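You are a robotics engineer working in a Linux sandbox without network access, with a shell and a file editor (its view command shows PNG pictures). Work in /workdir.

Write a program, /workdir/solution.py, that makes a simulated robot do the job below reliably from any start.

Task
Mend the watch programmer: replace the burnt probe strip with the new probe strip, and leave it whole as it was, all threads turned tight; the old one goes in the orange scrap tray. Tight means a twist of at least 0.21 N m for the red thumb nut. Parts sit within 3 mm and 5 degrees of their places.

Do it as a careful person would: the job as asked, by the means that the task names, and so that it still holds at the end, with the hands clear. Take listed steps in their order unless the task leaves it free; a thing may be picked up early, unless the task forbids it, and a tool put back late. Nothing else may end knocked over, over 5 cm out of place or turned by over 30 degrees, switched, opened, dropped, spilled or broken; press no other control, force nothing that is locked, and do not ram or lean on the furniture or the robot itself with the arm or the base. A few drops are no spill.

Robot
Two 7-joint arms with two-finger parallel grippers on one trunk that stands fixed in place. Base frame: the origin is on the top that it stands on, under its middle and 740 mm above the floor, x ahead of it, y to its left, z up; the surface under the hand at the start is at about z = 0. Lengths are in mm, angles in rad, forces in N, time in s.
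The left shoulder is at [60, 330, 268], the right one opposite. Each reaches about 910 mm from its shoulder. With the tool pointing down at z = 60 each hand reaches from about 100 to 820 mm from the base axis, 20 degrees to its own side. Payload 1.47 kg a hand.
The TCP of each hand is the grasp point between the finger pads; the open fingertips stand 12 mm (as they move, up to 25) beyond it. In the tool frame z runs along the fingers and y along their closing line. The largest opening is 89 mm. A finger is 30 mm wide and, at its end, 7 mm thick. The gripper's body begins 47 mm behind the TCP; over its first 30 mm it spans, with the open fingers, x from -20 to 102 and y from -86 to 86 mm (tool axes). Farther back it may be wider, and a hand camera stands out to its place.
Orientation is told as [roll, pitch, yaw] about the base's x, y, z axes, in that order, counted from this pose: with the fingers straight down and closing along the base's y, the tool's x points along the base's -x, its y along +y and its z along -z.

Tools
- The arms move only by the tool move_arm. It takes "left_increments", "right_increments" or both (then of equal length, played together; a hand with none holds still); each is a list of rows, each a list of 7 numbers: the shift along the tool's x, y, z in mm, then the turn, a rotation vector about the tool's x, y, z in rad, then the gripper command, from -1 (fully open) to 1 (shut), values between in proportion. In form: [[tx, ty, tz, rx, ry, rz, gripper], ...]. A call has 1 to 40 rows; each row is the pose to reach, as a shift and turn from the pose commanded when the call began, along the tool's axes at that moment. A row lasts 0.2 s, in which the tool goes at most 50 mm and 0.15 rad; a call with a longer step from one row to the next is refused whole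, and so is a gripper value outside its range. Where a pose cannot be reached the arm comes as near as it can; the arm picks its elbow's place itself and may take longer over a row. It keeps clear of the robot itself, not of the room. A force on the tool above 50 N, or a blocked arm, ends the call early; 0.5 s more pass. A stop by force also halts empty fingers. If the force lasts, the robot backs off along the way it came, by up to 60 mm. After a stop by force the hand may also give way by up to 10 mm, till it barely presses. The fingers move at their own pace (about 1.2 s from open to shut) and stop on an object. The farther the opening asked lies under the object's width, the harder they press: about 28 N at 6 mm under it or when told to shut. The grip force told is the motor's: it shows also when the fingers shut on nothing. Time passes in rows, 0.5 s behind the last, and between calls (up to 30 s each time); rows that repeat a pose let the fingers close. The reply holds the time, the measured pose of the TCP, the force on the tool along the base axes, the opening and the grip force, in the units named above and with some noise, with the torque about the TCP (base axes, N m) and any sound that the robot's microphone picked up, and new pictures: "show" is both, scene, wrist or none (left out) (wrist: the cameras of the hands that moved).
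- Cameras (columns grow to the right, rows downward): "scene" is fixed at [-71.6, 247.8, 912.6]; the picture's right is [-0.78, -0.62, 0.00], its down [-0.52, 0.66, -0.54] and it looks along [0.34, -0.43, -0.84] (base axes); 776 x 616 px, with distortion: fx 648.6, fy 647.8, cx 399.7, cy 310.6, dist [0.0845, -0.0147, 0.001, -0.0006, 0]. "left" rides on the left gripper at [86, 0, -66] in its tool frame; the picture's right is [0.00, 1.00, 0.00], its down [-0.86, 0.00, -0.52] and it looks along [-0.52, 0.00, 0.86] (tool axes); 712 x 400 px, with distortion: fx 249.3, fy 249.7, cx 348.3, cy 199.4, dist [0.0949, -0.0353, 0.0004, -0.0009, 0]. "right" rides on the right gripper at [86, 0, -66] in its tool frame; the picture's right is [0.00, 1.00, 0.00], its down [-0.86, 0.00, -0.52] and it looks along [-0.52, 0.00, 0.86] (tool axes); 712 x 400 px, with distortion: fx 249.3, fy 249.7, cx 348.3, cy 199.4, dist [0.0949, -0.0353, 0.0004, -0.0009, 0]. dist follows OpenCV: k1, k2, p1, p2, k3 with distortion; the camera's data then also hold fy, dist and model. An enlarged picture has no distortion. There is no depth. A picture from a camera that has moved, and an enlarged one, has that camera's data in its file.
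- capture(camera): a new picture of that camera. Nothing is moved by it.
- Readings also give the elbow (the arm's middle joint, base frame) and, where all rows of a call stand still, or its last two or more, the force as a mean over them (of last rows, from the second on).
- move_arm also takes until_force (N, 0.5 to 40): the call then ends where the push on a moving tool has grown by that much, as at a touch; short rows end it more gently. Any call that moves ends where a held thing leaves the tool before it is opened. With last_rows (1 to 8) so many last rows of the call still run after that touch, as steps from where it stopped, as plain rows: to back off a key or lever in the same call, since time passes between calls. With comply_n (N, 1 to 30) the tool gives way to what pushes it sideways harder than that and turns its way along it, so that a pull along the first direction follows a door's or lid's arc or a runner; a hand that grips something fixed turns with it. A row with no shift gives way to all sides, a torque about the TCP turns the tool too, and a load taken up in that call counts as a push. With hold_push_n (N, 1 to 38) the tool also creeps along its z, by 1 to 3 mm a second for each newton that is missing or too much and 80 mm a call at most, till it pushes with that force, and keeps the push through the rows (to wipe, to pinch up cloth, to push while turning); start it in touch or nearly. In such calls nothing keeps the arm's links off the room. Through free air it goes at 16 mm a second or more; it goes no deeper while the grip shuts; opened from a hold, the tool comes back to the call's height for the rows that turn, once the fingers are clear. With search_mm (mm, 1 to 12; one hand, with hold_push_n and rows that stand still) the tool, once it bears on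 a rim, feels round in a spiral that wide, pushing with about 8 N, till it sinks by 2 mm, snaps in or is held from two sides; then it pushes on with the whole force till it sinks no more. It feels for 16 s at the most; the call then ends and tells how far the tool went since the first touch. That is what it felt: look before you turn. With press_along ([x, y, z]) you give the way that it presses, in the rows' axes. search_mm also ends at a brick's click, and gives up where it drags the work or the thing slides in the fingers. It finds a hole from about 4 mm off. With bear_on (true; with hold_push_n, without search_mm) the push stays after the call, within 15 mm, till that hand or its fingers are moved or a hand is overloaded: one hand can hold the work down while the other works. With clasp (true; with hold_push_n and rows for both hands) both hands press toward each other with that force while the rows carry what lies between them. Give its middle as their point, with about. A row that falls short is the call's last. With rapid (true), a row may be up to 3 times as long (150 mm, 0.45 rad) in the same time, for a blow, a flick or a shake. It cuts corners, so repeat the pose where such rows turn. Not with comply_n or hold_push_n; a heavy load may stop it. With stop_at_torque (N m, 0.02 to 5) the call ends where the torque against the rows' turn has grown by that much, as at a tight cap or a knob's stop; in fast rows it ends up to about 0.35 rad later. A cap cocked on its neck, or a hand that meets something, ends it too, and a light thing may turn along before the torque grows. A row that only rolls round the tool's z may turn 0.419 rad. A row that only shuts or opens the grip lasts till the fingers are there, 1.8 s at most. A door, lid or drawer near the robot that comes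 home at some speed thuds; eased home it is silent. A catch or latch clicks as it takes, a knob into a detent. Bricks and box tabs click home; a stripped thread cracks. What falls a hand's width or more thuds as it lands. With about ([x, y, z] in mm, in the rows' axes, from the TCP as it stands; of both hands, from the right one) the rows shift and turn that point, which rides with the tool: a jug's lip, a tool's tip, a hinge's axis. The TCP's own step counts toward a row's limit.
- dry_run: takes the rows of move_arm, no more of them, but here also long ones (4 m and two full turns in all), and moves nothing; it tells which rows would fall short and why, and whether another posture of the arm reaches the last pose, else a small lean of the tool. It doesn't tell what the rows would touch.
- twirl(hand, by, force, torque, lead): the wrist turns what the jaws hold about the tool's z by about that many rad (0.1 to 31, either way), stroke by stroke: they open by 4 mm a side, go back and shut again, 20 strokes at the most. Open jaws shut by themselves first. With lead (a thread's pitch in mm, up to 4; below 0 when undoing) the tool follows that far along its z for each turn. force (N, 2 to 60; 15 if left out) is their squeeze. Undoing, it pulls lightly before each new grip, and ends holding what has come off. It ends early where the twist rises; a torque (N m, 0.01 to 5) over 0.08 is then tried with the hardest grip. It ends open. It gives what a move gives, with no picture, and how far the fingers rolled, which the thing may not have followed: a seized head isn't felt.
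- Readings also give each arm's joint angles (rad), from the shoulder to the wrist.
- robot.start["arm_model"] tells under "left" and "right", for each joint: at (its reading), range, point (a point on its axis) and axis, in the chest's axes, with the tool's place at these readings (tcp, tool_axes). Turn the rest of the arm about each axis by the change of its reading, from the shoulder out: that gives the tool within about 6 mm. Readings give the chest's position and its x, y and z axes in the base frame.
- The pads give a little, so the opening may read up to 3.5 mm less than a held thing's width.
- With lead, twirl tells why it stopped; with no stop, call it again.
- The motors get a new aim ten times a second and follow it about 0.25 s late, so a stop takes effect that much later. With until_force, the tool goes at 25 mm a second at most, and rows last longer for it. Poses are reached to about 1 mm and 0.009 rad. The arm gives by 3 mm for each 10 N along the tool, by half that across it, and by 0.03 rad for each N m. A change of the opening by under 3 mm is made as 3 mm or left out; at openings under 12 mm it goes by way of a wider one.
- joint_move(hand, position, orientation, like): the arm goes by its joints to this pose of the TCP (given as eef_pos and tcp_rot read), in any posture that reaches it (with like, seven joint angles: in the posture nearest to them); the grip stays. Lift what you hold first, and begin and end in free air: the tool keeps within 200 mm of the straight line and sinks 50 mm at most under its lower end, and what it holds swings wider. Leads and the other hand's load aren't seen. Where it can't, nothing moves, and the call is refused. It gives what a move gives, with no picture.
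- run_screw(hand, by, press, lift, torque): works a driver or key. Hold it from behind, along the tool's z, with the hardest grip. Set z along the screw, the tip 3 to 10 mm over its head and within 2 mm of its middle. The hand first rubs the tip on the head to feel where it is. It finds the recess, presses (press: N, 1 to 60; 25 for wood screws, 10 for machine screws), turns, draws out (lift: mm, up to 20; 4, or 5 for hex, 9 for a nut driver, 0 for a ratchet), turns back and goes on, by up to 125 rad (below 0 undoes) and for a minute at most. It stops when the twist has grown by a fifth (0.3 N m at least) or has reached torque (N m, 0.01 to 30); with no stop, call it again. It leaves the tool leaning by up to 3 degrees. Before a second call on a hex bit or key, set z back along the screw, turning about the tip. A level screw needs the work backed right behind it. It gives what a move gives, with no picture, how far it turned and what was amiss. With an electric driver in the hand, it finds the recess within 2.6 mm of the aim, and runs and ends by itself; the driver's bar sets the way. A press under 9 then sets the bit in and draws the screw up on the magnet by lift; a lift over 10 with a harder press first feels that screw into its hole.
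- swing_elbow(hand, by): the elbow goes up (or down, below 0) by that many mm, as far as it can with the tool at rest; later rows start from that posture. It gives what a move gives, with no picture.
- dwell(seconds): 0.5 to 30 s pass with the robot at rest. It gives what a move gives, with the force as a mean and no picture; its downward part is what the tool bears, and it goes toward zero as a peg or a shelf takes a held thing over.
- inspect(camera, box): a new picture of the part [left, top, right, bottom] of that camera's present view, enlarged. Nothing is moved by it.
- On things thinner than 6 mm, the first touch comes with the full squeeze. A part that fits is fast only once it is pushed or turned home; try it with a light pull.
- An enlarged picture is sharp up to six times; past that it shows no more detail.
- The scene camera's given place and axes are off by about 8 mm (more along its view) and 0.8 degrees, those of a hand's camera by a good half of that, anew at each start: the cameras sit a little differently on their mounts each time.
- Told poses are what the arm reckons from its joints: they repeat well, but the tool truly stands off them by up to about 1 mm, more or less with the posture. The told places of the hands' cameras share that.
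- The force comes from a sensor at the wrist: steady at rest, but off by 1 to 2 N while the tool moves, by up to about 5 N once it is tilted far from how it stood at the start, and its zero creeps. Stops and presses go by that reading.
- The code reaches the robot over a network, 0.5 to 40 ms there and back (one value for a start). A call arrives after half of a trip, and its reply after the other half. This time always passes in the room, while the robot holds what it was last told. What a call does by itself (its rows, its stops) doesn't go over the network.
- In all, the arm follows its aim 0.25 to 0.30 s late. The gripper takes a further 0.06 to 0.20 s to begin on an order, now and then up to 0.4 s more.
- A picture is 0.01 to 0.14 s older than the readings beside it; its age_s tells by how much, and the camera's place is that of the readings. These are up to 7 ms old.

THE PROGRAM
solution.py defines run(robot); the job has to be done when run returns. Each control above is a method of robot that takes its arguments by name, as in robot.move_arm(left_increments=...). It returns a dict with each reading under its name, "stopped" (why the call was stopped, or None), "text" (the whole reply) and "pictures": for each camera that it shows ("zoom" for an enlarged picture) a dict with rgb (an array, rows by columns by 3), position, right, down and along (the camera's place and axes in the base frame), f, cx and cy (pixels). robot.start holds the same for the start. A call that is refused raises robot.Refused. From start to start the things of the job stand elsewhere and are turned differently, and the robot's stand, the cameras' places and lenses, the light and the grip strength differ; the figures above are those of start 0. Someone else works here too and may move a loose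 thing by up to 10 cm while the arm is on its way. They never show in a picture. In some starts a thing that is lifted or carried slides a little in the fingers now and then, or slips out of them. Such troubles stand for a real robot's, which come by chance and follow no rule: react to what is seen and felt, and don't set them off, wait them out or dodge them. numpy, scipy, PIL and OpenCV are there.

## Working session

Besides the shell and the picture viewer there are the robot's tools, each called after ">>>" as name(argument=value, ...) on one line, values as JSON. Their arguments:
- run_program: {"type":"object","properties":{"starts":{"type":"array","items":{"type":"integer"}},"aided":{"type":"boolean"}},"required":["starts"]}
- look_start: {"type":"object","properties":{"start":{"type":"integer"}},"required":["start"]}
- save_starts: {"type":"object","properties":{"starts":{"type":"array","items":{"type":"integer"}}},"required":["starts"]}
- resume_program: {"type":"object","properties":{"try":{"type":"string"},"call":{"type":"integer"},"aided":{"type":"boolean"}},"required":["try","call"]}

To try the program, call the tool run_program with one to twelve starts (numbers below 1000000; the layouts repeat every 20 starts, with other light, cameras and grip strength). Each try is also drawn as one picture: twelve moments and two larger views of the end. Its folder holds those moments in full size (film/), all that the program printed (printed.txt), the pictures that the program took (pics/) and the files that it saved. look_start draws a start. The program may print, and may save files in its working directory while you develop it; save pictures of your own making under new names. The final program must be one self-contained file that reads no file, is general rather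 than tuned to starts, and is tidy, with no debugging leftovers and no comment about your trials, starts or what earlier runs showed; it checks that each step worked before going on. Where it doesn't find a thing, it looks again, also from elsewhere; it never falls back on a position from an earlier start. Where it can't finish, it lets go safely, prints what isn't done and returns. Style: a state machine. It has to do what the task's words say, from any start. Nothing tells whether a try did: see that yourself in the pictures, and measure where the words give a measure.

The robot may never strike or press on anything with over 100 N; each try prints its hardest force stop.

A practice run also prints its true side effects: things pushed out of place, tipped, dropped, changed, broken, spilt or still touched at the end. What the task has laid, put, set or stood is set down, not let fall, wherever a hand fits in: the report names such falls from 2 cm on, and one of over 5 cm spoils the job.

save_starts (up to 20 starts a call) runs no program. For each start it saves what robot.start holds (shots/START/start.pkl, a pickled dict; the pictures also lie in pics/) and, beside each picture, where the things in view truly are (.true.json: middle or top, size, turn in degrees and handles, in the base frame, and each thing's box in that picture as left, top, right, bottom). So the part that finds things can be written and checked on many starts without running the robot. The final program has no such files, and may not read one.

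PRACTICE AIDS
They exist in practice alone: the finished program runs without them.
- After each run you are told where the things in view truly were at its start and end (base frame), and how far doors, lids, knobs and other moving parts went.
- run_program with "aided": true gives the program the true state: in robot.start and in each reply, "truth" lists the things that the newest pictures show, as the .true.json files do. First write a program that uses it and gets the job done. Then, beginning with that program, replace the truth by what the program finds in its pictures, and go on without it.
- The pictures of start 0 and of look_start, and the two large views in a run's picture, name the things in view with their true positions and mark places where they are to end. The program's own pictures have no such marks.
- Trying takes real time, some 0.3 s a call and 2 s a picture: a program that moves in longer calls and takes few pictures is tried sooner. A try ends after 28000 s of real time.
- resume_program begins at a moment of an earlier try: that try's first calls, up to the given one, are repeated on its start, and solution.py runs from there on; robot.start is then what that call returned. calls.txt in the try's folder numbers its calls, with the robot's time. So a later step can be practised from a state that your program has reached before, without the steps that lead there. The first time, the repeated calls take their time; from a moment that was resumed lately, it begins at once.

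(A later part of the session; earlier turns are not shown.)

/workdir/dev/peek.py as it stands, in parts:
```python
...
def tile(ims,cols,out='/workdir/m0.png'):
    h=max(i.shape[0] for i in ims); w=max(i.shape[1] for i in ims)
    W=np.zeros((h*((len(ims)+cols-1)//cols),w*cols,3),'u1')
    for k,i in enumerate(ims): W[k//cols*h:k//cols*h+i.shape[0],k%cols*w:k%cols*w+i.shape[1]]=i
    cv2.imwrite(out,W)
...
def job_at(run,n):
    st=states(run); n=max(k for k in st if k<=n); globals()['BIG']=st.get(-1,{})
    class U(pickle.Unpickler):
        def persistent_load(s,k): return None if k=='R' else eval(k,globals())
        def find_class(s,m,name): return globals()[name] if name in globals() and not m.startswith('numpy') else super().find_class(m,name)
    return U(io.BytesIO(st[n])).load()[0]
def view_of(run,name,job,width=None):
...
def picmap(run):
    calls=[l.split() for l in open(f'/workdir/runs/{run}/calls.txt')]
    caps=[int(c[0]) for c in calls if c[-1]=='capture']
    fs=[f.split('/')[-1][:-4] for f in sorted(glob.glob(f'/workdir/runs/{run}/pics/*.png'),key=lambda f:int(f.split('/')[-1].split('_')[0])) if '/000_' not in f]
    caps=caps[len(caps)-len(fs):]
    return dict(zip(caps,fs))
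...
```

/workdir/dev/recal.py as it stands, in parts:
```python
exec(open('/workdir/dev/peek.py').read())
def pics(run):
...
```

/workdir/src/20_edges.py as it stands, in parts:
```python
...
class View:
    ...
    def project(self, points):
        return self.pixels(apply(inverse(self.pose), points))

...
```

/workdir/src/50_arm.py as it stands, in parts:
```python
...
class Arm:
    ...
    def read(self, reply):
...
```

>>> run_program(starts=[120,121,122,123,124,125,126,127,128,129,130,131])

```text
start 120: the program ran to its end; ended at 893 s after 511 calls; force stops 0; side effects: none; picture: runs/053_start120/film.png
truly, at the start (base frame, mm): new probe strip middle [305.0, 151.0, 10.0], turned -171.0 degrees; nest plate middle [230.0, -105.0, 53.0], turned -90.0 degrees; clamp bar middle [230.0, -105.0, 75.0], turned -90.0 degrees; blue watch module middle [230.0, -30.0, 60.0], turned -90.0 degrees; blue watch module middle [230.0, -80.0, 60.0], turned -90.0 degrees; blue watch module middle [230.0, -130.0, 60.0], turned -90.0 degrees; blue watch module middle [230.0, -180.0, 60.0], turned -90.0 degrees; red thumb nut middle [230.0, 10.0, 93.0], turned -90.0 degrees; red thumb nut middle [230.0, -220.0, 93.0], turned -90.0 degrees; orange scrap tray top [280.0, -425.0, 4.0], turned -90.0 degrees; leaflet middle [497.0, -151.0, 133.0], turned -93.0 degrees; orange scrap tray middle [280.0, -425.0, 17.0], turned -90.0 degrees
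truly, at the end (base frame, mm): nest plate middle [231.0, -104.0, 53.0], turned -90.0 degrees; clamp bar middle [231.0, -105.0, 75.0], turned -90.0 degrees; blue watch module middle [231.0, -29.0, 60.0], turned -90.0 degrees; blue watch module middle [231.0, -80.0, 60.0], turned -90.0 degrees; blue watch module middle [231.0, -130.0, 60.0], turned -90.0 degrees; blue watch module middle [231.0, -180.0, 60.0], turned -90.0 degrees; red thumb nut middle [230.0, 10.0, 93.0], turned -134.0 degrees; red thumb nut middle [230.0, -220.0, 93.0], turned 180.0 degrees; burnt probe strip middle [279.0, -423.0, 14.0], turned -90.0 degrees; orange scrap tray top [280.0, -425.0, 4.0], turned -90.0 degrees
SUMMARY calls 511 clock 893 MB 182 left []

start 121: the program ran to its end; ended at 884 s after 516 calls; force stops 0; side effects: none; picture: runs/053_start121/film.png
truly, at the start (base frame, mm): new probe strip middle [269.0, 228.0, 10.0], turned -36.0 degrees; nest plate middle [280.0, -55.0, 53.0], turned -90.0 degrees; clamp bar middle [280.0, -55.0, 75.0], turned -90.0 degrees; blue watch module middle [280.0, 20.0, 60.0], turned -90.0 degrees; blue watch module middle [280.0, -30.0, 60.0], turned -90.0 degrees; blue watch module middle [280.0, -80.0, 60.0], turned -90.0 degrees; blue watch module middle [280.0, -130.0, 60.0], turned -90.0 degrees; red thumb nut middle [280.0, 60.0, 93.0], turned -90.0 degrees; red thumb nut middle [280.0, -170.0, 93.0], turned -90.0 degrees; orange scrap tray top [330.0, -375.0, 4.0], turned -90.0 degrees; leaflet middle [545.0, 24.0, 133.0], turned -88.0 degrees; orange scrap tray middle [330.0, -375.0, 17.0], turned -90.0 degrees
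truly, at the end (base frame, mm): new probe strip middle [281.0, -55.0, 45.0], turned -90.0 degrees; nest plate middle [281.0, -54.0, 53.0], turned -90.0 degrees; clamp bar middle [281.0, -55.0, 75.0], turned -90.0 degrees; blue watch module middle [281.0, 20.0, 60.0], turned -90.0 degrees; blue watch module middle [280.0, -30.0, 60.0], turned -90.0 degrees; blue watch module middle [281.0, -80.0, 60.0], turned -90.0 degrees; blue watch module middle [281.0, -130.0, 60.0], turned -90.0 degrees; red thumb nut middle [280.0, 60.0, 93.0], turned -177.0 degrees; red thumb nut middle [280.0, -170.0, 93.0], turned -167.0 degrees; burnt probe strip middle [328.0, -375.0, 14.0], turned -90.0 degrees; orange scrap tray top [330.0, -375.0, 4.0], turned -90.0 degrees
SUMMARY calls 516 clock 884 MB 183 left []

start 122: the program ran to its end; ended at 1169 s after 597 calls; force stops 0; side effects: none; picture: runs/053_start122/film.png
truly, at the start (base frame, mm): new probe strip middle [201.0, 242.0, 10.0], turned 169.0 degrees; nest plate middle [380.0, 95.0, 53.0], turned -90.0 degrees; clamp bar middle [380.0, 95.0, 75.0], turned -90.0 degrees; blue watch module middle [380.0, 170.0, 60.0], turned -90.0 degrees; blue watch module middle [380.0, 120.0, 60.0], turned -90.0 degrees; blue watch module middle [380.0, 70.0, 60.0], turned -90.0 degrees; blue watch module middle [380.0, 20.0, 60.0], turned -90.0 degrees; red thumb nut middle [380.0, 210.0, 93.0], turned -90.0 degrees; red thumb nut middle [380.0, -20.0, 93.0], turned -90.0 degrees; orange scrap tray top [430.0, -225.0, 4.0], turned -90.0 degrees; orange scrap tray middle [430.0, -225.0, 17.0], turned -90.0 degrees; leaflet middle [609.0, 223.0, 133.0], turned -90.0 degrees
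truly, at the end (base frame, mm): nest plate middle [380.0, 95.0, 53.0], turned -90.0 degrees; clamp bar middle [380.0, 94.0, 75.0], turned -90.0 degrees; blue watch module middle [379.0, 170.0, 60.0], turned -90.0 degrees; blue watch module middle [379.0, 120.0, 61.0], turned -90.0 degrees; blue watch module middle [380.0, 70.0, 60.0], turned -90.0 degrees; blue watch module middle [380.0, 20.0, 61.0], turned -90.0 degrees; red thumb nut middle [380.0, 210.0, 93.0], turned -141.0 degrees; red thumb nut middle [380.0, -20.0, 93.0], turned 152.0 degrees; burnt probe strip middle [428.0, -224.0, 14.0], turned -90.0 degrees; orange scrap tray top [430.0, -225.0, 4.0], turned -90.0 degrees
Setback in SIGHT: the right thumb nut isn't where it was
SUMMARY calls 597 clock 1169 MB 190 left ['right thumb nut turned up to 0.35 N m']

start 123: the program ran to its end; ended at 895 s after 499 calls; force stops 0; side effects: none; picture: runs/053_start123/film.png
truly, at the start (base frame, mm): new probe strip middle [171.0, 140.0, 10.0], turned 3.0 degrees; nest plate middle [230.0, -205.0, 53.0], turned -90.0 degrees; clamp bar middle [230.0, -205.0, 75.0], turned -90.0 degrees; blue watch module middle [230.0, -130.0, 60.0], turned -90.0 degrees; blue watch module middle [230.0, -180.0, 60.0], turned -90.0 degrees; blue watch module middle [230.0, -230.0, 60.0], turned -90.0 degrees; blue watch module middle [230.0, -280.0, 60.0], turned -90.0 degrees; red thumb nut middle [230.0, -90.0, 93.0], turned -90.0 degrees; red thumb nut middle [230.0, -320.0, 93.0], turned -90.0 degrees; orange scrap tray top [280.0, -525.0, 4.0], turned -90.0 degrees; leaflet middle [475.0, -125.0, 133.0], turned -94.0 degrees; orange scrap tray middle [280.0, -525.0, 17.0], turned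 -90.0 degrees
truly, at the end (base frame, mm): new probe strip middle [230.0, -204.0, 45.0], turned 90.0 degrees; nest plate middle [230.0, -205.0, 53.0], turned -90.0 degrees; clamp bar middle [231.0, -204.0, 75.0], turned -90.0 degrees; blue watch module middle [230.0, -130.0, 60.0], turned -90.0 degrees; blue watch module middle [230.0, -180.0, 60.0], turned -90.0 degrees; blue watch module middle [230.0, -230.0, 60.0], turned -90.0 degrees; blue watch module middle [229.0, -280.0, 60.0], turned -90.0 degrees; red thumb nut middle [230.0, -90.0, 93.0], turned -98.0 degrees; red thumb nut middle [230.0, -320.0, 93.0], turned 172.0 degrees; burnt probe strip middle [282.0, -523.0, 14.0], turned -90.0 degrees; orange scrap tray top [280.0, -525.0, 4.0], turned -90.0 degrees
SUMMARY calls 499 clock 894 MB 183 left []

start 124: the program ran to its end; ended at 925 s after 528 calls; force stops 0; side effects: none; picture: runs/053_start124/film.png
truly, at the start (base frame, mm): new probe strip middle [254.0, 382.0, 10.0], turned -178.0 degrees; nest plate middle [230.0, -55.0, 53.0], turned -90.0 degrees; clamp bar middle [230.0, -55.0, 75.0], turned -90.0 degrees; blue watch module middle [230.0, 20.0, 60.0], turned -90.0 degrees; blue watch module middle [230.0, -30.0, 60.0], turned -90.0 degrees; blue watch module middle [230.0, -80.0, 60.0], turned -90.0 degrees; blue watch module middle [230.0, -130.0, 60.0], turned -90.0 degrees; red thumb nut middle [230.0, 60.0, 93.0], turned -90.0 degrees; red thumb nut middle [230.0, -170.0, 93.0], turned -90.0 degrees; orange scrap tray top [280.0, -375.0, 4.0], turned -90.0 degrees; leaflet middle [446.0, 8.0, 133.0], turned -96.0 degrees; orange scrap tray middle [280.0, -375.0, 17.0], turned -90.0 degrees
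truly, at the end (base frame, mm): nest plate middle [230.0, -54.0, 53.0], turned -90.0 degrees; clamp bar middle [231.0, -55.0, 75.0], turned -90.0 degrees; blue watch module middle [231.0, 21.0, 60.0], turned -90.0 degrees; blue watch module middle [230.0, -30.0, 60.0], turned -90.0 degrees; blue watch module middle [230.0, -80.0, 60.0], turned -90.0 degrees; blue watch module middle [230.0, -130.0, 60.0], turned -90.0 degrees; red thumb nut middle [230.0, 60.0, 93.0], turned 176.0 degrees; red thumb nut middle [230.0, -170.0, 93.0], turned -95.0 degrees; burnt probe strip middle [278.0, -373.0, 14.0], turned -90.0 degrees; orange scrap tray top [280.0, -375.0, 4.0], turned -90.0 degrees
Setback in CARRY: it slipped out of the right hand
SUMMARY calls 528 clock 925 MB 189 left []

start 125: the program ran to its end; ended at 943 s after 473 calls; force stops 0; side effects: none; picture: runs/053_start125/film.png
truly, at the start (base frame, mm): new probe strip middle [269.0, 280.0, 10.0], turned 133.0 degrees; nest plate middle [280.0, -5.0, 53.0], turned -90.0 degrees; clamp bar middle [280.0, -5.0, 75.0], turned -90.0 degrees; blue watch module middle [280.0, 70.0, 60.0], turned -90.0 degrees; blue watch module middle [280.0, 20.0, 60.0], turned -90.0 degrees; blue watch module middle [280.0, -30.0, 60.0], turned -90.0 degrees; blue watch module middle [280.0, -80.0, 60.0], turned -90.0 degrees; red thumb nut middle [280.0, 110.0, 93.0], turned -90.0 degrees; red thumb nut middle [280.0, -120.0, 93.0], turned -90.0 degrees; orange scrap tray top [330.0, -325.0, 4.0], turned -90.0 degrees; leaflet middle [528.0, -48.0, 133.0], turned -92.0 degrees; orange scrap tray middle [330.0, -325.0, 17.0], turned -90.0 degrees
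truly, at the end (base frame, mm): nest plate middle [280.0, -5.0, 53.0], turned -90.0 degrees; clamp bar middle [280.0, -5.0, 75.0], turned -90.0 degrees; blue watch module middle [280.0, 70.0, 61.0], turned -90.0 degrees; blue watch module middle [280.0, 20.0, 61.0], turned -90.0 degrees; blue watch module middle [280.0, -30.0, 61.0], turned -90.0 degrees; blue watch module middle [280.0, -81.0, 61.0], turned -90.0 degrees; red thumb nut middle [280.0, 110.0, 94.0], turned -69.0 degrees; red thumb nut middle [245.0, -499.0, 12.0], turned 178.0 degrees; burnt probe strip middle [329.0, -325.0, 14.0], turned -90.0 degrees; orange scrap tray top [330.0, -325.0, 4.0], turned -90.0 degrees
Setback in SIGHT: the right thumb nut isn't where it was
SUMMARY calls 473 clock 943 MB 190 left ['right thumb nut in its seat']

start 126: the program ran to its end; ended at 1023 s after 563 calls; force stops 0; side effects: none; picture: runs/053_start126/film.png
truly, at the start (base frame, mm): new probe strip middle [276.0, 245.0, 10.0], turned -86.0 degrees; nest plate middle [230.0, -55.0, 53.0], turned -90.0 degrees; clamp bar middle [230.0, -55.0, 75.0], turned -90.0 degrees; blue watch module middle [230.0, 20.0, 60.0], turned -90.0 degrees; blue watch module middle [230.0, -30.0, 60.0], turned -90.0 degrees; blue watch module middle [230.0, -80.0, 60.0], turned -90.0 degrees; blue watch module middle [230.0, -130.0, 60.0], turned -90.0 degrees; red thumb nut middle [230.0, 60.0, 93.0], turned -90.0 degrees; red thumb nut middle [230.0, -170.0, 93.0], turned -90.0 degrees; orange scrap tray top [280.0, -375.0, 4.0], turned -90.0 degrees; leaflet middle [509.0, 66.0, 133.0], turned -92.0 degrees; orange scrap tray middle [280.0, -375.0, 17.0], turned -90.0 degrees
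truly, at the end (base frame, mm): nest plate middle [230.0, -54.0, 53.0], turned -90.0 degrees; clamp bar middle [231.0, -54.0, 75.0], turned -90.0 degrees; blue watch module middle [230.0, 21.0, 60.0], turned -90.0 degrees; blue watch module middle [230.0, -30.0, 60.0], turned -90.0 degrees; blue watch module middle [231.0, -79.0, 60.0], turned -90.0 degrees; blue watch module middle [231.0, -130.0, 60.0], turned -90.0 degrees; red thumb nut middle [230.0, 60.0, 93.0], turned -164.0 degrees; red thumb nut middle [230.0, -170.0, 93.0], turned 6.0 degrees; burnt probe strip middle [279.0, -374.0, 14.0], turned -90.0 degrees; orange scrap tray top [280.0, -375.0, 4.0], turned -90.0 degrees
Setback in CARRY: it slipped out of the left hand
SUMMARY calls 563 clock 1023 MB 253 left []

start 127: the program ran to its end; ended at 905 s after 513 calls; force stops 0; side effects: none; picture: runs/053_start127/film.png
truly, at the start (base frame, mm): new probe strip middle [285.0, 62.0, 10.0], turned 160.0 degrees; nest plate middle [280.0, -155.0, 53.0], turned -90.0 degrees; clamp bar middle [280.0, -155.0, 75.0], turned -90.0 degrees; blue watch module middle [280.0, -80.0, 60.0], turned -90.0 degrees; blue watch module middle [280.0, -130.0, 60.0], turned -90.0 degrees; blue watch module middle [280.0, -180.0, 60.0], turned -90.0 degrees; blue watch module middle [280.0, -230.0, 60.0], turned -90.0 degrees; red thumb nut middle [280.0, -40.0, 93.0], turned -90.0 degrees; red thumb nut middle [280.0, -270.0, 93.0], turned -90.0 degrees; orange scrap tray top [330.0, -475.0, 4.0], turned -90.0 degrees; orange scrap tray middle [330.0, -475.0, 17.0], turned -90.0 degrees; leaflet middle [528.0, -226.0, 133.0], turned -96.0 degrees
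truly, at the end (base frame, mm): nest plate middle [281.0, -155.0, 53.0], turned -90.0 degrees; clamp bar middle [281.0, -155.0, 75.0], turned -90.0 degrees; blue watch module middle [281.0, -80.0, 60.0], turned -90.0 degrees; blue watch module middle [281.0, -130.0, 60.0], turned -90.0 degrees; blue watch module middle [281.0, -180.0, 60.0], turned -90.0 degrees; blue watch module middle [281.0, -230.0, 60.0], turned -90.0 degrees; red thumb nut middle [280.0, -40.0, 93.0], turned -149.0 degrees; red thumb nut middle [280.0, -270.0, 93.0], turned 163.0 degrees; burnt probe strip middle [328.0, -475.0, 14.0], turned -90.0 degrees; orange scrap tray top [330.0, -475.0, 4.0], turned -90.0 degrees
SUMMARY calls 513 clock 905 MB 183 left []

start 128: the program ran to its end; ended at 964 s after 549 calls; force stops 0; side effects: pressed on wallx- with the arm or base; picture: runs/053_start128/film.png
truly, at the start (base frame, mm): new probe strip middle [286.0, 312.0, 10.0], turned -95.0 degrees; nest plate middle [280.0, -5.0, 53.0], turned -90.0 degrees; clamp bar middle [280.0, -5.0, 75.0], turned -90.0 degrees; blue watch module middle [280.0, 70.0, 60.0], turned -90.0 degrees; blue watch module middle [280.0, 20.0, 60.0], turned -90.0 degrees; blue watch module middle [280.0, -30.0, 60.0], turned -90.0 degrees; blue watch module middle [280.0, -80.0, 60.0], turned -90.0 degrees; red thumb nut middle [280.0, 110.0, 93.0], turned -90.0 degrees; red thumb nut middle [280.0, -120.0, 93.0], turned -90.0 degrees; orange scrap tray top [330.0, -325.0, 4.0], turned -90.0 degrees; leaflet middle [508.0, 64.0, 133.0], turned -101.0 degrees; orange scrap tray middle [330.0, -325.0, 17.0], turned -90.0 degrees
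truly, at the end (base frame, mm): nest plate middle [280.0, -4.0, 53.0], turned -90.0 degrees; clamp bar middle [281.0, -4.0, 75.0], turned -90.0 degrees; blue watch module middle [280.0, 71.0, 60.0], turned -90.0 degrees; blue watch module middle [280.0, 21.0, 60.0], turned -90.0 degrees; blue watch module middle [280.0, -29.0, 60.0], turned -90.0 degrees; blue watch module middle [281.0, -79.0, 60.0], turned -90.0 degrees; red thumb nut middle [280.0, 110.0, 93.0], turned -160.0 degrees; red thumb nut middle [280.0, -120.0, 93.0], turned -177.0 degrees; burnt probe strip middle [328.0, -325.0, 14.0], turned -90.0 degrees; orange scrap tray top [330.0, -325.0, 4.0], turned -90.0 degrees
Setback in SIGHT: stopped in row 4 (right hand): the arm was blocked (upper arm on something outside); the com
SUMMARY calls 549 clock 964 MB 183 left []

start 129: the program ran to its end; ended at 1437 s after 516 calls; force stops 0; side effects: none; picture: runs/053_start129/film.png
truly, at the start (base frame, mm): new probe strip middle [321.0, 225.0, 10.0], turned 55.0 degrees; nest plate middle [280.0, -105.0, 53.0], turned -90.0 degrees; clamp bar middle [280.0, -105.0, 75.0], turned -90.0 degrees; blue watch module middle [280.0, -30.0, 60.0], turned -90.0 degrees; blue watch module middle [280.0, -80.0, 60.0], turned -90.0 degrees; blue watch module middle [280.0, -130.0, 60.0], turned -90.0 degrees; blue watch module middle [280.0, -180.0, 60.0], turned -90.0 degrees; red thumb nut middle [280.0, 10.0, 93.0], turned -90.0 degrees; red thumb nut middle [280.0, -220.0, 93.0], turned -90.0 degrees; orange scrap tray top [330.0, -425.0, 4.0], turned -90.0 degrees; leaflet middle [560.0, -92.0, 133.0], turned -89.0 degrees; orange scrap tray middle [330.0, -425.0,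 17.0], turned -90.0 degrees
truly, at the end (base frame, mm): nest plate middle [279.0, -105.0, 53.0], turned -90.0 degrees; clamp bar middle [344.0, -65.0, 12.0], turned -90.0 degrees; blue watch module middle [279.0, -30.0, 61.0], turned -90.0 degrees; blue watch module middle [279.0, -80.0, 61.0], turned -90.0 degrees; blue watch module middle [279.0, -130.0, 61.0], turned -90.0 degrees; blue watch module middle [279.0, -180.0, 61.0], turned -90.0 degrees; red thumb nut middle [352.0, 121.0, 10.0], turned -175.0 degrees; red thumb nut middle [192.0, -552.0, 10.0], turned 101.0 degrees; burnt probe strip middle [328.0, -424.0, 14.0], turned -90.0 degrees; orange scrap tray top [330.0, -425.0, 4.0], turned -90.0 degrees
Setback in DRAG: no hand gets at the clamp bar
SUMMARY calls 516 clock 1437 MB 254 left ['clamp bar in its seat']

start 130: the program ran to its end; ended at 910 s after 509 calls; force stops 0; side effects: none; picture: runs/053_start130/film.png
truly, at the start (base frame, mm): new probe strip middle [229.0, 327.0, 10.0], turned 146.0 degrees; nest plate middle [230.0, -55.0, 53.0], turned -90.0 degrees; clamp bar middle [230.0, -55.0, 75.0], turned -90.0 degrees; blue watch module middle [230.0, 20.0, 60.0], turned -90.0 degrees; blue watch module middle [230.0, -30.0, 60.0], turned -90.0 degrees; blue watch module middle [230.0, -80.0, 60.0], turned -90.0 degrees; blue watch module middle [230.0, -130.0, 60.0], turned -90.0 degrees; red thumb nut middle [230.0, 60.0, 93.0], turned -90.0 degrees; red thumb nut middle [230.0, -170.0, 93.0], turned -90.0 degrees; orange scrap tray top [280.0, -375.0, 4.0], turned -90.0 degrees; orange scrap tray middle [280.0, -375.0, 17.0], turned -90.0 degrees; leaflet middle [497.0, -102.0, 133.0], turned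 -94.0 degrees
truly, at the end (base frame, mm): nest plate middle [230.0, -54.0, 53.0], turned -90.0 degrees; clamp bar middle [231.0, -55.0, 75.0], turned -90.0 degrees; blue watch module middle [230.0, 21.0, 60.0], turned -90.0 degrees; blue watch module middle [230.0, -29.0, 60.0], turned -90.0 degrees; blue watch module middle [230.0, -79.0, 60.0], turned -90.0 degrees; blue watch module middle [230.0, -129.0, 60.0], turned -90.0 degrees; red thumb nut middle [230.0, 60.0, 93.0], turned -115.0 degrees; red thumb nut middle [230.0, -170.0, 93.0], turned 103.0 degrees; burnt probe strip middle [278.0, -374.0, 14.0], turned -90.0 degrees; orange scrap tray top [280.0, -375.0, 4.0], turned -90.0 degrees
SUMMARY calls 509 clock 910 MB 182 left []

start 131: the program ran to its end; ended at 872 s after 507 calls; force stops 0; side effects: none; picture: runs/053_start131/film.png
truly, at the start (base frame, mm): new probe strip middle [191.0, 206.0, 10.0], turned 161.0 degrees; nest plate middle [308.0, -53.0, 53.0], turned -45.0 degrees; clamp bar middle [308.0, -53.0, 75.0], turned -45.0 degrees; blue watch module middle [255.0, 0.0, 60.0], turned -45.0 degrees; blue watch module middle [290.0, -35.0, 60.0], turned -45.0 degrees; blue watch module middle [325.0, -71.0, 60.0], turned -45.0 degrees; blue watch module middle [361.0, -106.0, 60.0], turned -45.0 degrees; red thumb nut middle [226.0, 28.0, 93.0], turned -45.0 degrees; red thumb nut middle [389.0, -134.0, 93.0], turned -45.0 degrees; orange scrap tray top [569.0, -244.0, 4.0], turned -45.0 degrees; leaflet middle [465.0, 181.0, 133.0], turned -45.0 degrees; orange scrap tray middle [569.0, -244.0, 17.0], turned -45.0 degrees
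truly, at the end (base frame, mm): nest plate middle [308.0, -53.0, 53.0], turned -45.0 degrees; clamp bar middle [308.0, -53.0, 75.0], turned -45.0 degrees; blue watch module middle [254.0, 0.0, 60.0], turned -45.0 degrees; blue watch module middle [290.0, -35.0, 60.0], turned -45.0 degrees; blue watch module middle [325.0, -71.0, 60.0], turned -45.0 degrees; blue watch module middle [361.0, -106.0, 60.0], turned -45.0 degrees; red thumb nut middle [226.0, 28.0, 93.0], turned -125.0 degrees; red thumb nut middle [389.0, -134.0, 93.0], turned -21.0 degrees; burnt probe strip middle [577.0, -245.0, 14.0], turned -45.0 degrees; orange scrap tray top [569.0, -244.0, 4.0], turned -45.0 degrees
SUMMARY calls 507 clock 872 MB 183 left []
```

```bash
cd /workdir; sed -n '/Done: left thumb nut turned up to 0.12/,$p' runs/053_start122/log.txt | cut -c1-150 | head -40; echo ==========; sed -n '/Done: left thumb nut in its seat/,$p' runs/053_start125/log.txt | cut -c1-150 | head -60
```

```text
Done: left thumb nut turned up to 0.12 N m.
[509 958s] SIGHT right thumb nut left tool [-0. -0.] roll 1.8 -> SEAT [381. -19.] -90 roll 1.8
   fit 0.53 [-0.1 -0.3  0. ] [   0    0 -312] at [380.5 -19.2  84. ]
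Setback in SIGHT: the right thumb nut isn't where it was
[511 962s] RECOVER  
[513 963s] FIND  
   fit 0.76 [ 0.5 -0.4 -0.6] [-10   3 -44] at [379.8 -19.5  83.4]
   way 1300 1.0 [379.82 -19.49  83.37] -3 0.01 0
   off [[0.2, -0.9, -0.6], [0.2, -0.9, -0.6]]
[522 986s] SIGHT right thumb nut left tool [-0. -0.] roll 1.8 -> SEAT [381. -19.] -90 roll 1.8
   fit 0.55 [-0.2 -0.3  0. ] [   0    0 -237] at [380.5 -19.1  84. ]
Setback in SIGHT: the right thumb nut isn't where it was
[524 993s] RECOVER  
[526 994s] FIND  
   fit 0.71 [ 0.1 -0.1 -0.6] [ -7   1 -35] at [379.9 -19.5  83.4]
   way 1271 1.0 [379.87 -19.54  83.45] -2 0.01 0
   off [[0.3, -0.9, -0.6], [0.3, -0.9, -0.6]]
[535 1016s] SIGHT right thumb nut left tool [-0. -0.] roll 1.8 -> SEAT [381. -19.] -90 roll 1.8
   fit 0.57 [-0.5 -0.8  0. ] [   0    0 -219] at [379.9 -18.8  84. ]
Setback in SIGHT: the right thumb nut isn't where it was
[537 1023s] RECOVER  
[539 1025s] FIND  
   fit 0.79 [-0.3  0.1  1. ] [ -2  16 -32] at [379.6 -19.4  83.5]
   way 1267 1.0 [379.58 -19.39  83.54] -2 0.02 0
   off [[0.1, -1.2, -0.5], [0.1, -1.2, -0.5]]
[547 1046s] SIGHT right thumb nut left tool [-0. -0.] roll 1.8 -> SEAT [381. -19.] -90 roll 1.8
   fit 0.50 [-0.  -0.3  0. ] [   0    0 -263] at [380.4 -19.3  84. ]
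Setback in SIGHT: the right thumb nut isn't where it was
[549 1054s] RECOVER  
[551 1055s] FIND  
   fit 0.81 [ 0.2 -0.1  1.1] [ -1  -3 -44] at [379.8 -19.5  83.6]
   way 1264 1.0 [379.8  -19.5   83.56] -2 0.0 0
   off [[0.2, -1.0, -0.4], [0.2, -1.0, -0.4]]
[559 1076s] SIGHT right thumb nut left tool [-0. -0.] roll 1.8 -> SEAT [381. -19.] -90 roll 1.8
   fit 0.54 [-0.3 -0.9  0. ] [   0    0 -226] at [379.9 -18.9  84. ]
Setback in SIGHT: the right thumb nut isn't where it was
[561 1084s] RECOVER  
[563 1086s] FIND  
   fit 0.75 [-0.2  0.1 -0.6] [  5   3 -48] at [379.6 -19.4  83.4]
   way 1250 1.0 [379.58 -19.42  83.38] -3 0.01 0
==========
Done: left thumb nut in its seat.
[387 720s] SIGHT right thumb nut right tool [ 0. -0.] roll 1.4 -> SEAT [ 281. -120.] -98 roll 1.8
   fit 0.39 [-1.9 -7.4 -0. ] [  0   0 319] at [ 252.5 -494.7   -0. ]
   fit 0.44 [-11.2  -0.6  -0. ] [   0    0 -272] at [ 257.7 -498.    -0. ]
Setback in SIGHT: the right thumb nut isn't where it was
[389 728s] RECOVER  
[391 730s] FIND  
   fit 0.39 [ 1.9  0.6 -1.4] [  38    8 -286] at [ 245.7 -499.7   -1.4]
   way 1329 1.0 [ 247.53 -500.51   -2.07] 138 0.0 0.0
[399 751s] SIGHT right thumb nut right tool [ 0. -0.] roll 1.6 -> SEAT [ 281. -120.] -124 roll 1.8
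   fit 0.46 [-0.8  1.  -0. ] [  0   0 282] at [ 247.4 -501.8   -0. ]
   fit 0.38 [-8.2 -2.8  0. ] [  0   0 140] at [ 254.7 -495.7    0. ]
Setback in SIGHT: the right thumb nut isn't where it was
[401 758s] RECOVER  
[403 761s] FIND  
   !! 410 stopped in row 14 (right hand): the arm was blocked (forearm on something outside); the commanded pose is now the measured one ([-151.1, -51
   fit 0.50 [-2.2 -2.1 -0.1] [ -9 -10 139] at [ 249.8 -501.3   -0.1]
   way 1399 1.0 [ 247.03 -500.01   -2.07] 111 0.0 0.0
[411 785s] SIGHT right thumb nut right tool [ 0. -0.] roll 1.5 -> SEAT [ 281. -120.] -149 roll 1.8
   fit 0.35 [-2.   0.3 -0. ] [   0    0 -152] at [ 247.5 -502.    -0. ]
   fit 0.35 [ 0.1 -0.1  0. ] [  0   0 205] at [ 246.  -500.9    0. ]
Setback in SIGHT: the right thumb nut isn't where it was
[413 792s] RECOVER  
[415 795s] FIND  
   !! 422 stopped in row 18 (right hand): the arm was blocked; the commanded pose is now the measured one ([-165.0, -496.1, 369.0], [0.485, -1.328, -0
   fit 0.43 [ 3.1 -1.1 -8.6] [  -6  -23 -432] at [ 248.5 -497.1   -8.6]
   way 1402 1.0 [ 247.03 -500.01   -2.07] 83 0.0 0.0
[423 820s] SIGHT right thumb nut right tool [0. 0.] roll 1.5 -> SEAT [ 281. -120.] -175 roll 1.8
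   fit 0.42 [-0.6 -2.7  0. ] [  0   0 -42] at [ 249.7 -501.     0. ]
   fit 0.39 [ 3.4 -0.2  0. ] [   0    0 -432] at [ 249.4 -501.2    0. ]
Setback in SIGHT: the right thumb nut isn't where it was
[425 827s] RECOVER  
[427 829s] FIND  
   fit 0.43 [-0.1  0.2 -5.7] [  11  -11 -214] at [ 247.  -500.3   -3.2]
   way 1331 1.0 [ 247.03 -500.01    0.43] 138 0.0 0.0
[435 849s] SIGHT right thumb nut right tool [ 0. -0.] roll 1.6 -> SEAT [ 281. -120.] -124 roll 1.8
   fit 0.44 [-1.6  0.5 -0. ] [  0   0 308] at [ 247.9 -501.5   -0. ]
   fit 0.42 [-8.4 -2.1  0. ] [  0   0 152] at [ 254.4 -495.9    0. ]
Setback in SIGHT: the right thumb nut isn't where it was
[437 858s] RECOVER  
[439 860s] FIND  
   !! 446 stopped in row 16 (right hand): the arm was blocked (forearm on something outside); the commanded pose is now the measured one ([-162.0, -52
   fit 0.43 [ 1.5  0.8 -2.3] [  3  23 303] at [ 245.5 -498.7   -2.3]
   way 1379 1.0 [ 246.53 -500.01   -1.31] 103 0.0 0.0
[447 884s] SIGHT right thumb nut right tool [ 0. -0.] roll 1.4 -> SEAT [ 281. -120.] -149 roll 1.8
   fit 0.41 [ 3.6 -6.8  0. ] [  0   0 319] at [ 252.4 -494.9    0. ]
   fit 0.49 [-4.1  0.4  0. ] [ 0  0 -2] at [ 249.6 -501.4    0. ]
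Setback in SIGHT: the right thumb nut isn't where it was
[449 890s] RECOVER  
[451 892s] FIND  
   fit 0.54 [-2.2 -0.9 -1.4] [-27 -21 287] at [ 248.9 -500.1   -1.4]
   way 1405 1.0 [ 246.53 -500.01   -1.31] 154 0.0 0.0
[457 907s] SIGHT right thumb nut right tool [ 0. -0.] roll 1.4 -> SEAT [ 281. -120.] -98 roll 1.8
   fit 0.38 [-2.2  1.  -0. ] [ 0  0 -8] at [ 248.1 -501.8   -0. ]
   fit 0.40 [-4.   0.4  0. ] [ 0  0 -1] at [ 249.6 -501.4    0. ]
Setback in SIGHT: the right thumb nut isn't where it was
[459 914s] RECOVER  
[461 916s] FIND  
   fit 0.48 [-1.6 -0.3 -0.9] [ 27 -17 247] at [ 248.4 -501.4   -0.9]
   way 1404 1.0 [ 247.53 -500.01   -2.07] 111 0.0 0.0
```

```bash
cd /workdir && grep -B8 -A14 "blocked" runs/053_start128/log.txt | cut -c1-330 | head -50; echo =========; sed -n '/Done: nest plate in its seat/,$p' runs/053_start129/log.txt | cut -c1-150 | head -70
```

```text
[327 547s] SCREW  
   turns -3.59:0.02:3 -3.59:0.00:3 -3.59:0.02:1 -3.59:-0.01:1 -3.59:0.00:3 -3.59:-0.02:0 -3.59:-0.05:1 -3.59:-0.03:0 -3.59:-0.03:0 -3.59:0.02:3
[349 614s] RELEASE  
[351 616s] VERIFY  
   fit 0.95 [-1.3 -0.6 -1.2] [ 0  0 86] at [279.1 111.2  82.8]
   off [[-1.1, -0.9, -1.2], [-1.1, -0.9, -1.2]]
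Done: left thumb nut in its seat.
[354 618s] SIGHT right thumb nut right tool [-0. -0.] roll 0.5 -> SEAT [ 280. -120.] -21 roll 1.8
   !! 355 stopped in row 27 (right hand): the arm was blocked (forearm on something outside); the commanded pose is now the measured one ([37.0, -548.1, 469.1], [1.312, -0.958, -0.696, 3.119, -0.689, 0.97, -0.014])
Setback in SIGHT: stopped in row 27 (right hand): the arm was blocked (forearm on something outside); the commanded pose is now the measured one
[356 632s] RECOVER  
[358 633s] FIND  
   !! 365 stopped in row 14 (right hand): the arm was blocked (upper arm on something outside); the commanded pose is now the measured one ([226.1, -573.9, 307.1], [2.035, -1.56, -0.829, 2.735, -0.867, 1.838, -0.962])
   fit 0.92 [1.2 0.  0.8] [ 18 -11 247] at [ 192.3 -185.     0.8]
   way 1349 1.0 [ 192.27 -185.01    0.78] 14 0.02 0
[366 653s] SIGHT right thumb nut right tool [-0. -0.] roll -0.8 -> SEAT [ 280. -120.] -21 roll 1.8
   !! 367 stopped in row 12 (right hand): the arm was blocked (forearm on something outside); the commanded pose is now the measured one ([128.0, -567.2, 434.9], [1.689, -1.087, -0.855, 2.937, -0.789, 1.229, 0.702])
Setback in SIGHT: stopped in row 12 (right hand): the arm was blocked (forearm on something outside); the commanded pose is now the measured one
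[368 664s] RECOVER  
[370 666s] FIND  
   !! 371 stopped in row 24 (right hand): the arm was blocked (forearm on something outside); the commanded pose is now the measured one ([-26.1, -552.0, 447.1], [1.126, -1.093, -0.363, 2.766, -0.326, 1.442, 1.789])
   fit 0.90 [-0.3  0.2  1.3] [-10   8 270] at [ 192.2 -185.1    1.3]
   way 1413 1.0 [ 192.23 -185.15    1.29] -36 0.01 0
[378 688s] SIGHT right thumb nut right tool [-0.  0.] roll 2.4 -> SEAT [ 280. -120.] 108 roll 1.8
   !! 379 stopped in row 4 (right hand): the arm was blocked (upper arm on something outside); the commanded pose is now the measured one ([234.0, -569.9, 242.1], [2.056, -1.768, -0.932, 2.822, -1.004, 1.946, -1.309])
Setback in SIGHT: stopped in row 4 (right hand): the arm was blocked (upper arm on something outside); the commanded pose is now the measured one
[380 698s] RECOVER  
[382 700s] FIND  
   !! 383 stopped in row 5 (right hand): the arm was blocked (upper arm on something outside); the commanded pose is now the measured one ([242.1, -566.0, 263.0], [2.096, -1.709, -0.836, 2.751, -0.915, 1.951, -1.07])
   !! 385 stopped in row 7 (right hand): the arm was blocked (upper arm on something outside); the commanded pose is now the measured one ([238.9, -568.0, 269.0], [2.082, -1.686, -0.84, 2.751, -0.909, 1.925, -0.737])
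   fit 0.88 [-1.2  1.6  2.3] [   6   13 -223] at [ 192.  -184.8    2.3]
   way 1470 1.0 [ 191.96 -184.8     2.32] 15 0.01 0
[390 716s] SIGHT right thumb nut left tool [-0. -0.] roll 1.4 -> SEAT [ 279. -120.] -128 roll 1.8
   fit 0.98 [ 1.5 -0.4 -0. ] [  0   0 440] at [ 190.4 -184.8   -0. ]
   fit 0.94 [-2.5 -1.  -0. ] [   0    0 -192] at [ 190.4 -184.8   -0. ]
[395 731s] SIGHT right thumb nut left tool [-0.  0.] roll 1.3 -> SEAT [ 279. -120.] -103 roll 1.8
   fit 0.96 [-0.1  0.3  0. ] [ 0  0 27] at [ 190.7 -185.     0. ]
   fit 0.92 [-1.3 -0.8 -0. ] [   0    0 -195] at [ 190.7 -185.    -0. ]
[397 733s] GRASP  
   fit 0.99 [-0.4 -0.1  0. ] [  0   0 -40] at [ 191.  -184.7    0. ]
   fit 0.96 [-0.4  0.1  0. ] [  0   0 -10] at [ 191.1 -184.9    0. ]
   seen 0.95 [ 0.16 -0.13 -0.2 ]
[406 742s] LIFT  
   fit 0.96 [ 0.2 -0.1 -0.2] [ 2  1 -3] at [ 190.4 -184.3   11.6]
=========
Done: nest plate in its seat.
[272 489s] SIGHT clamp bar right tool [0. 0.] roll 1.0 -> SEAT [ 280. -105.] -90 roll 0.8
   fit 0.90 [-0.  -0.1  0. ] [ 0  0 -1] at [ 400.  -119.8    0. ]
[277 496s] GRASP  
   fit 0.78 [-0.6  0.2  0. ] [0 0 0] at [ 400.2 -119.3    0. ]
   fit 0.80 [0.  0.2 0. ] [ 0  0 -1] at [ 399.6 -119.8    0. ]
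   seen 0.80 [-0.02 -0.01 -0.48]
[284 502s] LIFT  
   share 0.80 of 0.80
   hold d [-0. -0. -0.] [0 0 0]
[286 504s] CARRY  
   !! 287 stopped in row 6 (right hand): the held thing left the tool; the commanded pose is now the measured one
Setback in CARRY: it slipped out of the right hand
[287 506s] RECOVER  
[289 508s] FIND  
   fit 0.35 [-1.1 -2.5  2.2] [-59  -1   0] at [ 277.7 -104.2   68.2]
   fit 0.25 [ 1.5 -1.3  0.7] [-1 -1 -4] at [ 339.5 -120.5  105.9]
   fit 0.25 [ 0.1 -3.4  3.3] [-18   3   0] at [ 331.8 -119.4  123.6]
   fit 0.34 [1.6 1.3 1.7] [-35   6   9] at [ 356.6 -133.9   28.4]
   fit 0.22 [ 0.  -0.3 -1.4] [-16  -4  -4] at [358.  -99.2  55. ]
   fit 0.27 [ 1.4  0.6 -0.2] [30 -2  2] at [ 335.9 -127.6   99.9]
   fit 0.24 [ 1.5 -3.2 -3.6] [  3   1 -10] at [344.3 -95.7 142.1]
   fit 0.34 [-3.6 -0.5 -0.5] [-33  -2   8] at [ 327.4 -129.8   21.8]
   fit 0.31 [0.1 2.  2.4] [-21   1   3] at [326.6 -78.1  44. ]
   fit 0.27 [ 1.6 -2.   2.9] [-27  -4   0] at [ 328.  -122.1   44. ]
   fit 0.27 [ 2.5 -0.1 -3.3] [-5 -1  7] at [ 328.1 -118.2   63.7]
   fit 0.31 [-3.5  0.  -3.2] [ 4  5 -1] at [ 321.8 -123.6   39.3]
   fit 0.27 [ 0.6  0.2 -0.3] [ 8 -1 -1] at [ 325.3 -125.1   73. ]
   fit 0.50 [-2.4  0.1  4.5] [81 16 14] at [ 357.4 -134.2    4. ]
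   fit 0.43 [0.8 2.9 2.5] [ 93  -1 -11] at [ 337.4 -123.2    5.9]
   fit 0.34 [-2.  -3.7 -0.7] [35 -7  8] at [ 360.2 -105.8    6.7]
   fit 0.35 [-1.9 -1.5  1.9] [ 0  3 -1] at [ 339.  -108.1   -0.1]
   fit 0.27 [-1.9 -1.1  0.8] [-61   0   4] at [ 362.4 -137.3    7.9]
   fit 0.34 [2.4 0.5 1.9] [-20   8 -24] at [ 336.5 -128.     5.2]
   fit 0.52 [ 0.2 -0.3 -0.3] [-12  -7  16] at [ 357.8 -111.9   31.9]
   fit 0.45 [-0.2  0.2  0.4] [-23  -4   0] at [ 333.2 -110.5   28.7]
   fit 0.48 [ 0.1 -0.4 -0.2] [-4 -2 -7] at [ 354.9 -104.4   23.3]
   fit 0.47 [-0.4  3.2  0.3] [-57  -1   2] at [ 328.3 -102.8   25.6]
   fit 0.41 [-0.   0.3  0.3] [15  4 -5] at [356.4 -99.1  23.9]
   fit 0.41 [ 2.4  0.3 -0.3] [44 -5 -7] at [328.7 -98.2  26.2]
[297 527s] SEARCH  
   fit 0.39 [-0.8 -0.5  2.7] [-8 -5 -2] at [ 279.7 -104.5   68.7]
   fit 0.27 [-0.4  0.4  0.1] [21  3  0] at [ 360.7 -118.8   10.2]
   fit 0.27 [-2.7  0.6 -3.4] [15 -6 -4] at [356.5 -95.2  39.6]
   fit 0.33 [-3.   1.3  1.4] [-11  -6   1] at [ 356.6 -145.    16.1]
   fit 0.27 [ 2.7 -1.4 -0.2] [22  7  2] at [356.5 -96.1  37.6]
   fit 0.39 [-1.4  2.8 -0.2] [-39  15  10] at [ 355.4 -137.5    3.4]
   fit 0.26 [-1.2 -1.9  2. ] [-41 -21 -14] at [ 356.9 -117.6   33.7]
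   fit 0.35 [-1.2 -0.9  0.1] [-40  -2  -5] at [ 330.3 -131.    21. ]
   fit 0.30 [-4.   1.5  3.2] [-41   4   0] at [ 326.1 -132.4   43.6]
   fit 0.29 [-2.8 -0.  -3.6] [-6  4 -4] at [ 321.8 -124.2   34.3]
   fit 0.29 [ 0.4 -0.3  2.7] [-10  -2   1] at [ 325.9 -117.8   65.5]
   fit 0.35 [-2.7  0.5 -3.9] [-1  4 -8] at [ 321.4 -130.8   31.6]
   fit 0.29 [ 0.4 -0.1  1.4] [-31  -2  10] at [ 324.7 -124.1   52.3]
   fit 0.41 [-1.5 -2.9  0.1] [41 -2 11] at [ 359.3 -124.8    3. ]
   fit 0.42 [ 0.  -2.7 -2.5] [-28   2 -11] at [ 335.1 -122.9   -3.1]
   fit 0.34 [ 2.5  0.9 -0.6] [-75   0 -21] at [ 362.6 -108.     5.5]
   fit 0.30 [ 1.8 -2.1 -0.2] [ 37 -13  11] at [ 338.5 -116.5    8.2]
   fit 0.32 [ 0.  -1.1  2.2] [42 -1  2] at [ 360.8 -114.8    7.3]
   fit 0.39 [ 4.4  4.5 -3.6] [ 98   4 -16] at [331.6 -89.6  12.8]
   fit 0.46 [ 0.3 -0.1  0.2] [-17  -4   7] at [ 358.7 -113.9   32.6]
   fit 0.42 [ 1.7  0.1 -0.2] [13  9 -8] at [ 335.3 -113.7   28. ]
   fit 0.42 [-1.5 -0.9 -0. ] [-4  1 -2] at [ 357.4 -118.5   32.2]
   fit 0.48 [-0.8 -0.3  0.4] [-34   0   1] at [ 331.4 -114.5   32.2]
   fit 0.46 [ 3.5 -0.3 -0. ] [9 1 2] at [ 357.7 -115.4   21.6]
   fit 0.43 [ 0.4  3.1 -0.2] [22  0 -4] at [ 328.9 -119.4   25.5]
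   fit 0.49 [-0.8  1.9 -2.8] [-5  6  0] at [ 282.  -104.5   63.2]
   fit 0.09 [ 0.2 -0.6  1.4] [-29   1   5] at [ 147.4 -346.5   28.4]
   fit 0.13 [-0.3 -2.6 -1.8] [6 0 2] at [ 138.3 -338.5   51.6]
   fit 0.08 [-4.3  0.7 -1.2] [-17   6   8] at [ 156.6 -356.1   44.3]
```

```bash
cd /workdir && cat > /tmp/c6.py <<'EOF'
exec(open('/workdir/dev/peek.py').read())
ims=[]
for run,c0,c1,p,w in (('052_start115',394,396,(127.5,-552,10),100),('053_start122',509,511,(380,-19.5,95),140),('053_start122',513,524,(380,-19.5,95),100),('053_start125',387,401,(245,-499,12),100)):
    m=picmap(run); job=job_at(run,c0)
    for c in m:
        if c0<c<=c1:
            v=view_of(run,m[c],job,52); u=v.project(np.array(p,float))
            im=cv2.resize(cv2.getRectSubPix(v.rgb[...,::-1].astype('u1').copy(),(w,w),(float(u[0]),float(u[1]))),(300,300),interpolation=cv2.INTER_CUBIC)
            cv2.putText(im,f'{run[-3:]} {c} {u.round()}',(3,15),0,.5,(255,255,255)); ims.append(im)
tile(ims,5)
EOF
python3 /tmp/c6.py; grep -v "   fit" runs/053_start129/log.txt | sed -n '/RECOVER/,$p' | cut -c1-110 | head -50
```

```text
[287 506s] RECOVER  
[289 508s] FIND  
[297 527s] SEARCH  
Setback in SEARCH: the clamp bar is nowhere to be seen
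[329 637s] RECOVER  
[331 667s] FIND  
   way 135 0.8 [ 345.87 -115.74    0.69] 90 0.04 -1.6
   way 36 0.24 [ 336.45 -122.23    2.12] 90 0.16 1.6
[339 688s] DRAG  
Setback in DRAG: no hand gets at the clamp bar
[339 688s] RECOVER  
[339 688s] FIND  
   way 64 0.8 [ 343.48 -117.28    0.94] 90 0.14 -1.6
   way 32 0.24 [ 333.79 -120.21    4.22] 90 0.28 1.6
[348 737s] DRAG  
Setback in DRAG: no hand gets at the clamp bar
[348 737s] RECOVER  
[348 737s] FIND  
   way 39 0.24 [ 341.05 -120.08    1.66] 90 0.26 -1.6
   way 37 0.24 [ 341.61 -113.3   -16.55] 90 0.02 1.6
   way 24 0.24 [ 333.95 -132.36    3.81] 90 0.28 1.6
[357 789s] DRAG  
[364 836s] FIND  
   way 144 0.8 [ 346.1  -115.87    0.73] 90 0.02 -1.6
   way 19 0.24 [ 332.46 -127.92    4.9 ] 90 0.34 1.6
[372 852s] DRAG  
[382 904s] FIND  
[393 924s] SEARCH  
   way 45 0.24 [ 337.36 -123.02  -14.23] 89 0.2 1.6
[416 983s] DRAG  
Setback in DRAG: no hand gets at the clamp bar
[416 983s] RECOVER  
[416 983s] FIND  
   way 20 0.8 [350.67 -98.85  -0.83] 90 0.3 -1.6
[425 1035s] DRAG  
[433 1090s] FIND  
   way 45 0.24 [335.99 -72.54 -13.5 ] 90 0.24 1.6
[441 1105s] DRAG  
Setback in DRAG: no hand gets at the clamp bar
[441 1105s] RECOVER  
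[441 1105s] FIND  
   way 52 0.24 [343.11 -81.57 -13.55] 90 0.33 -1.6
   way 45 0.24 [336.92 -81.56 -11.53] 90 0.32 1.6
   way 40 0.24 [335.8  -99.88  19.33] 93 0.39 1.6
[448 1150s] DRAG  
[455 1194s] FIND  
   way 109 0.8 [344.69 -65.17   2.66] 91 0.07 -1.6
   way 49 0.24 [341.3  -66.24   8.87] 92 0.08 1.6
   way 47 0.24 [337.35 -73.79 -13.02] 90 0.26 1.6
[461 1204s] DRAG  
```

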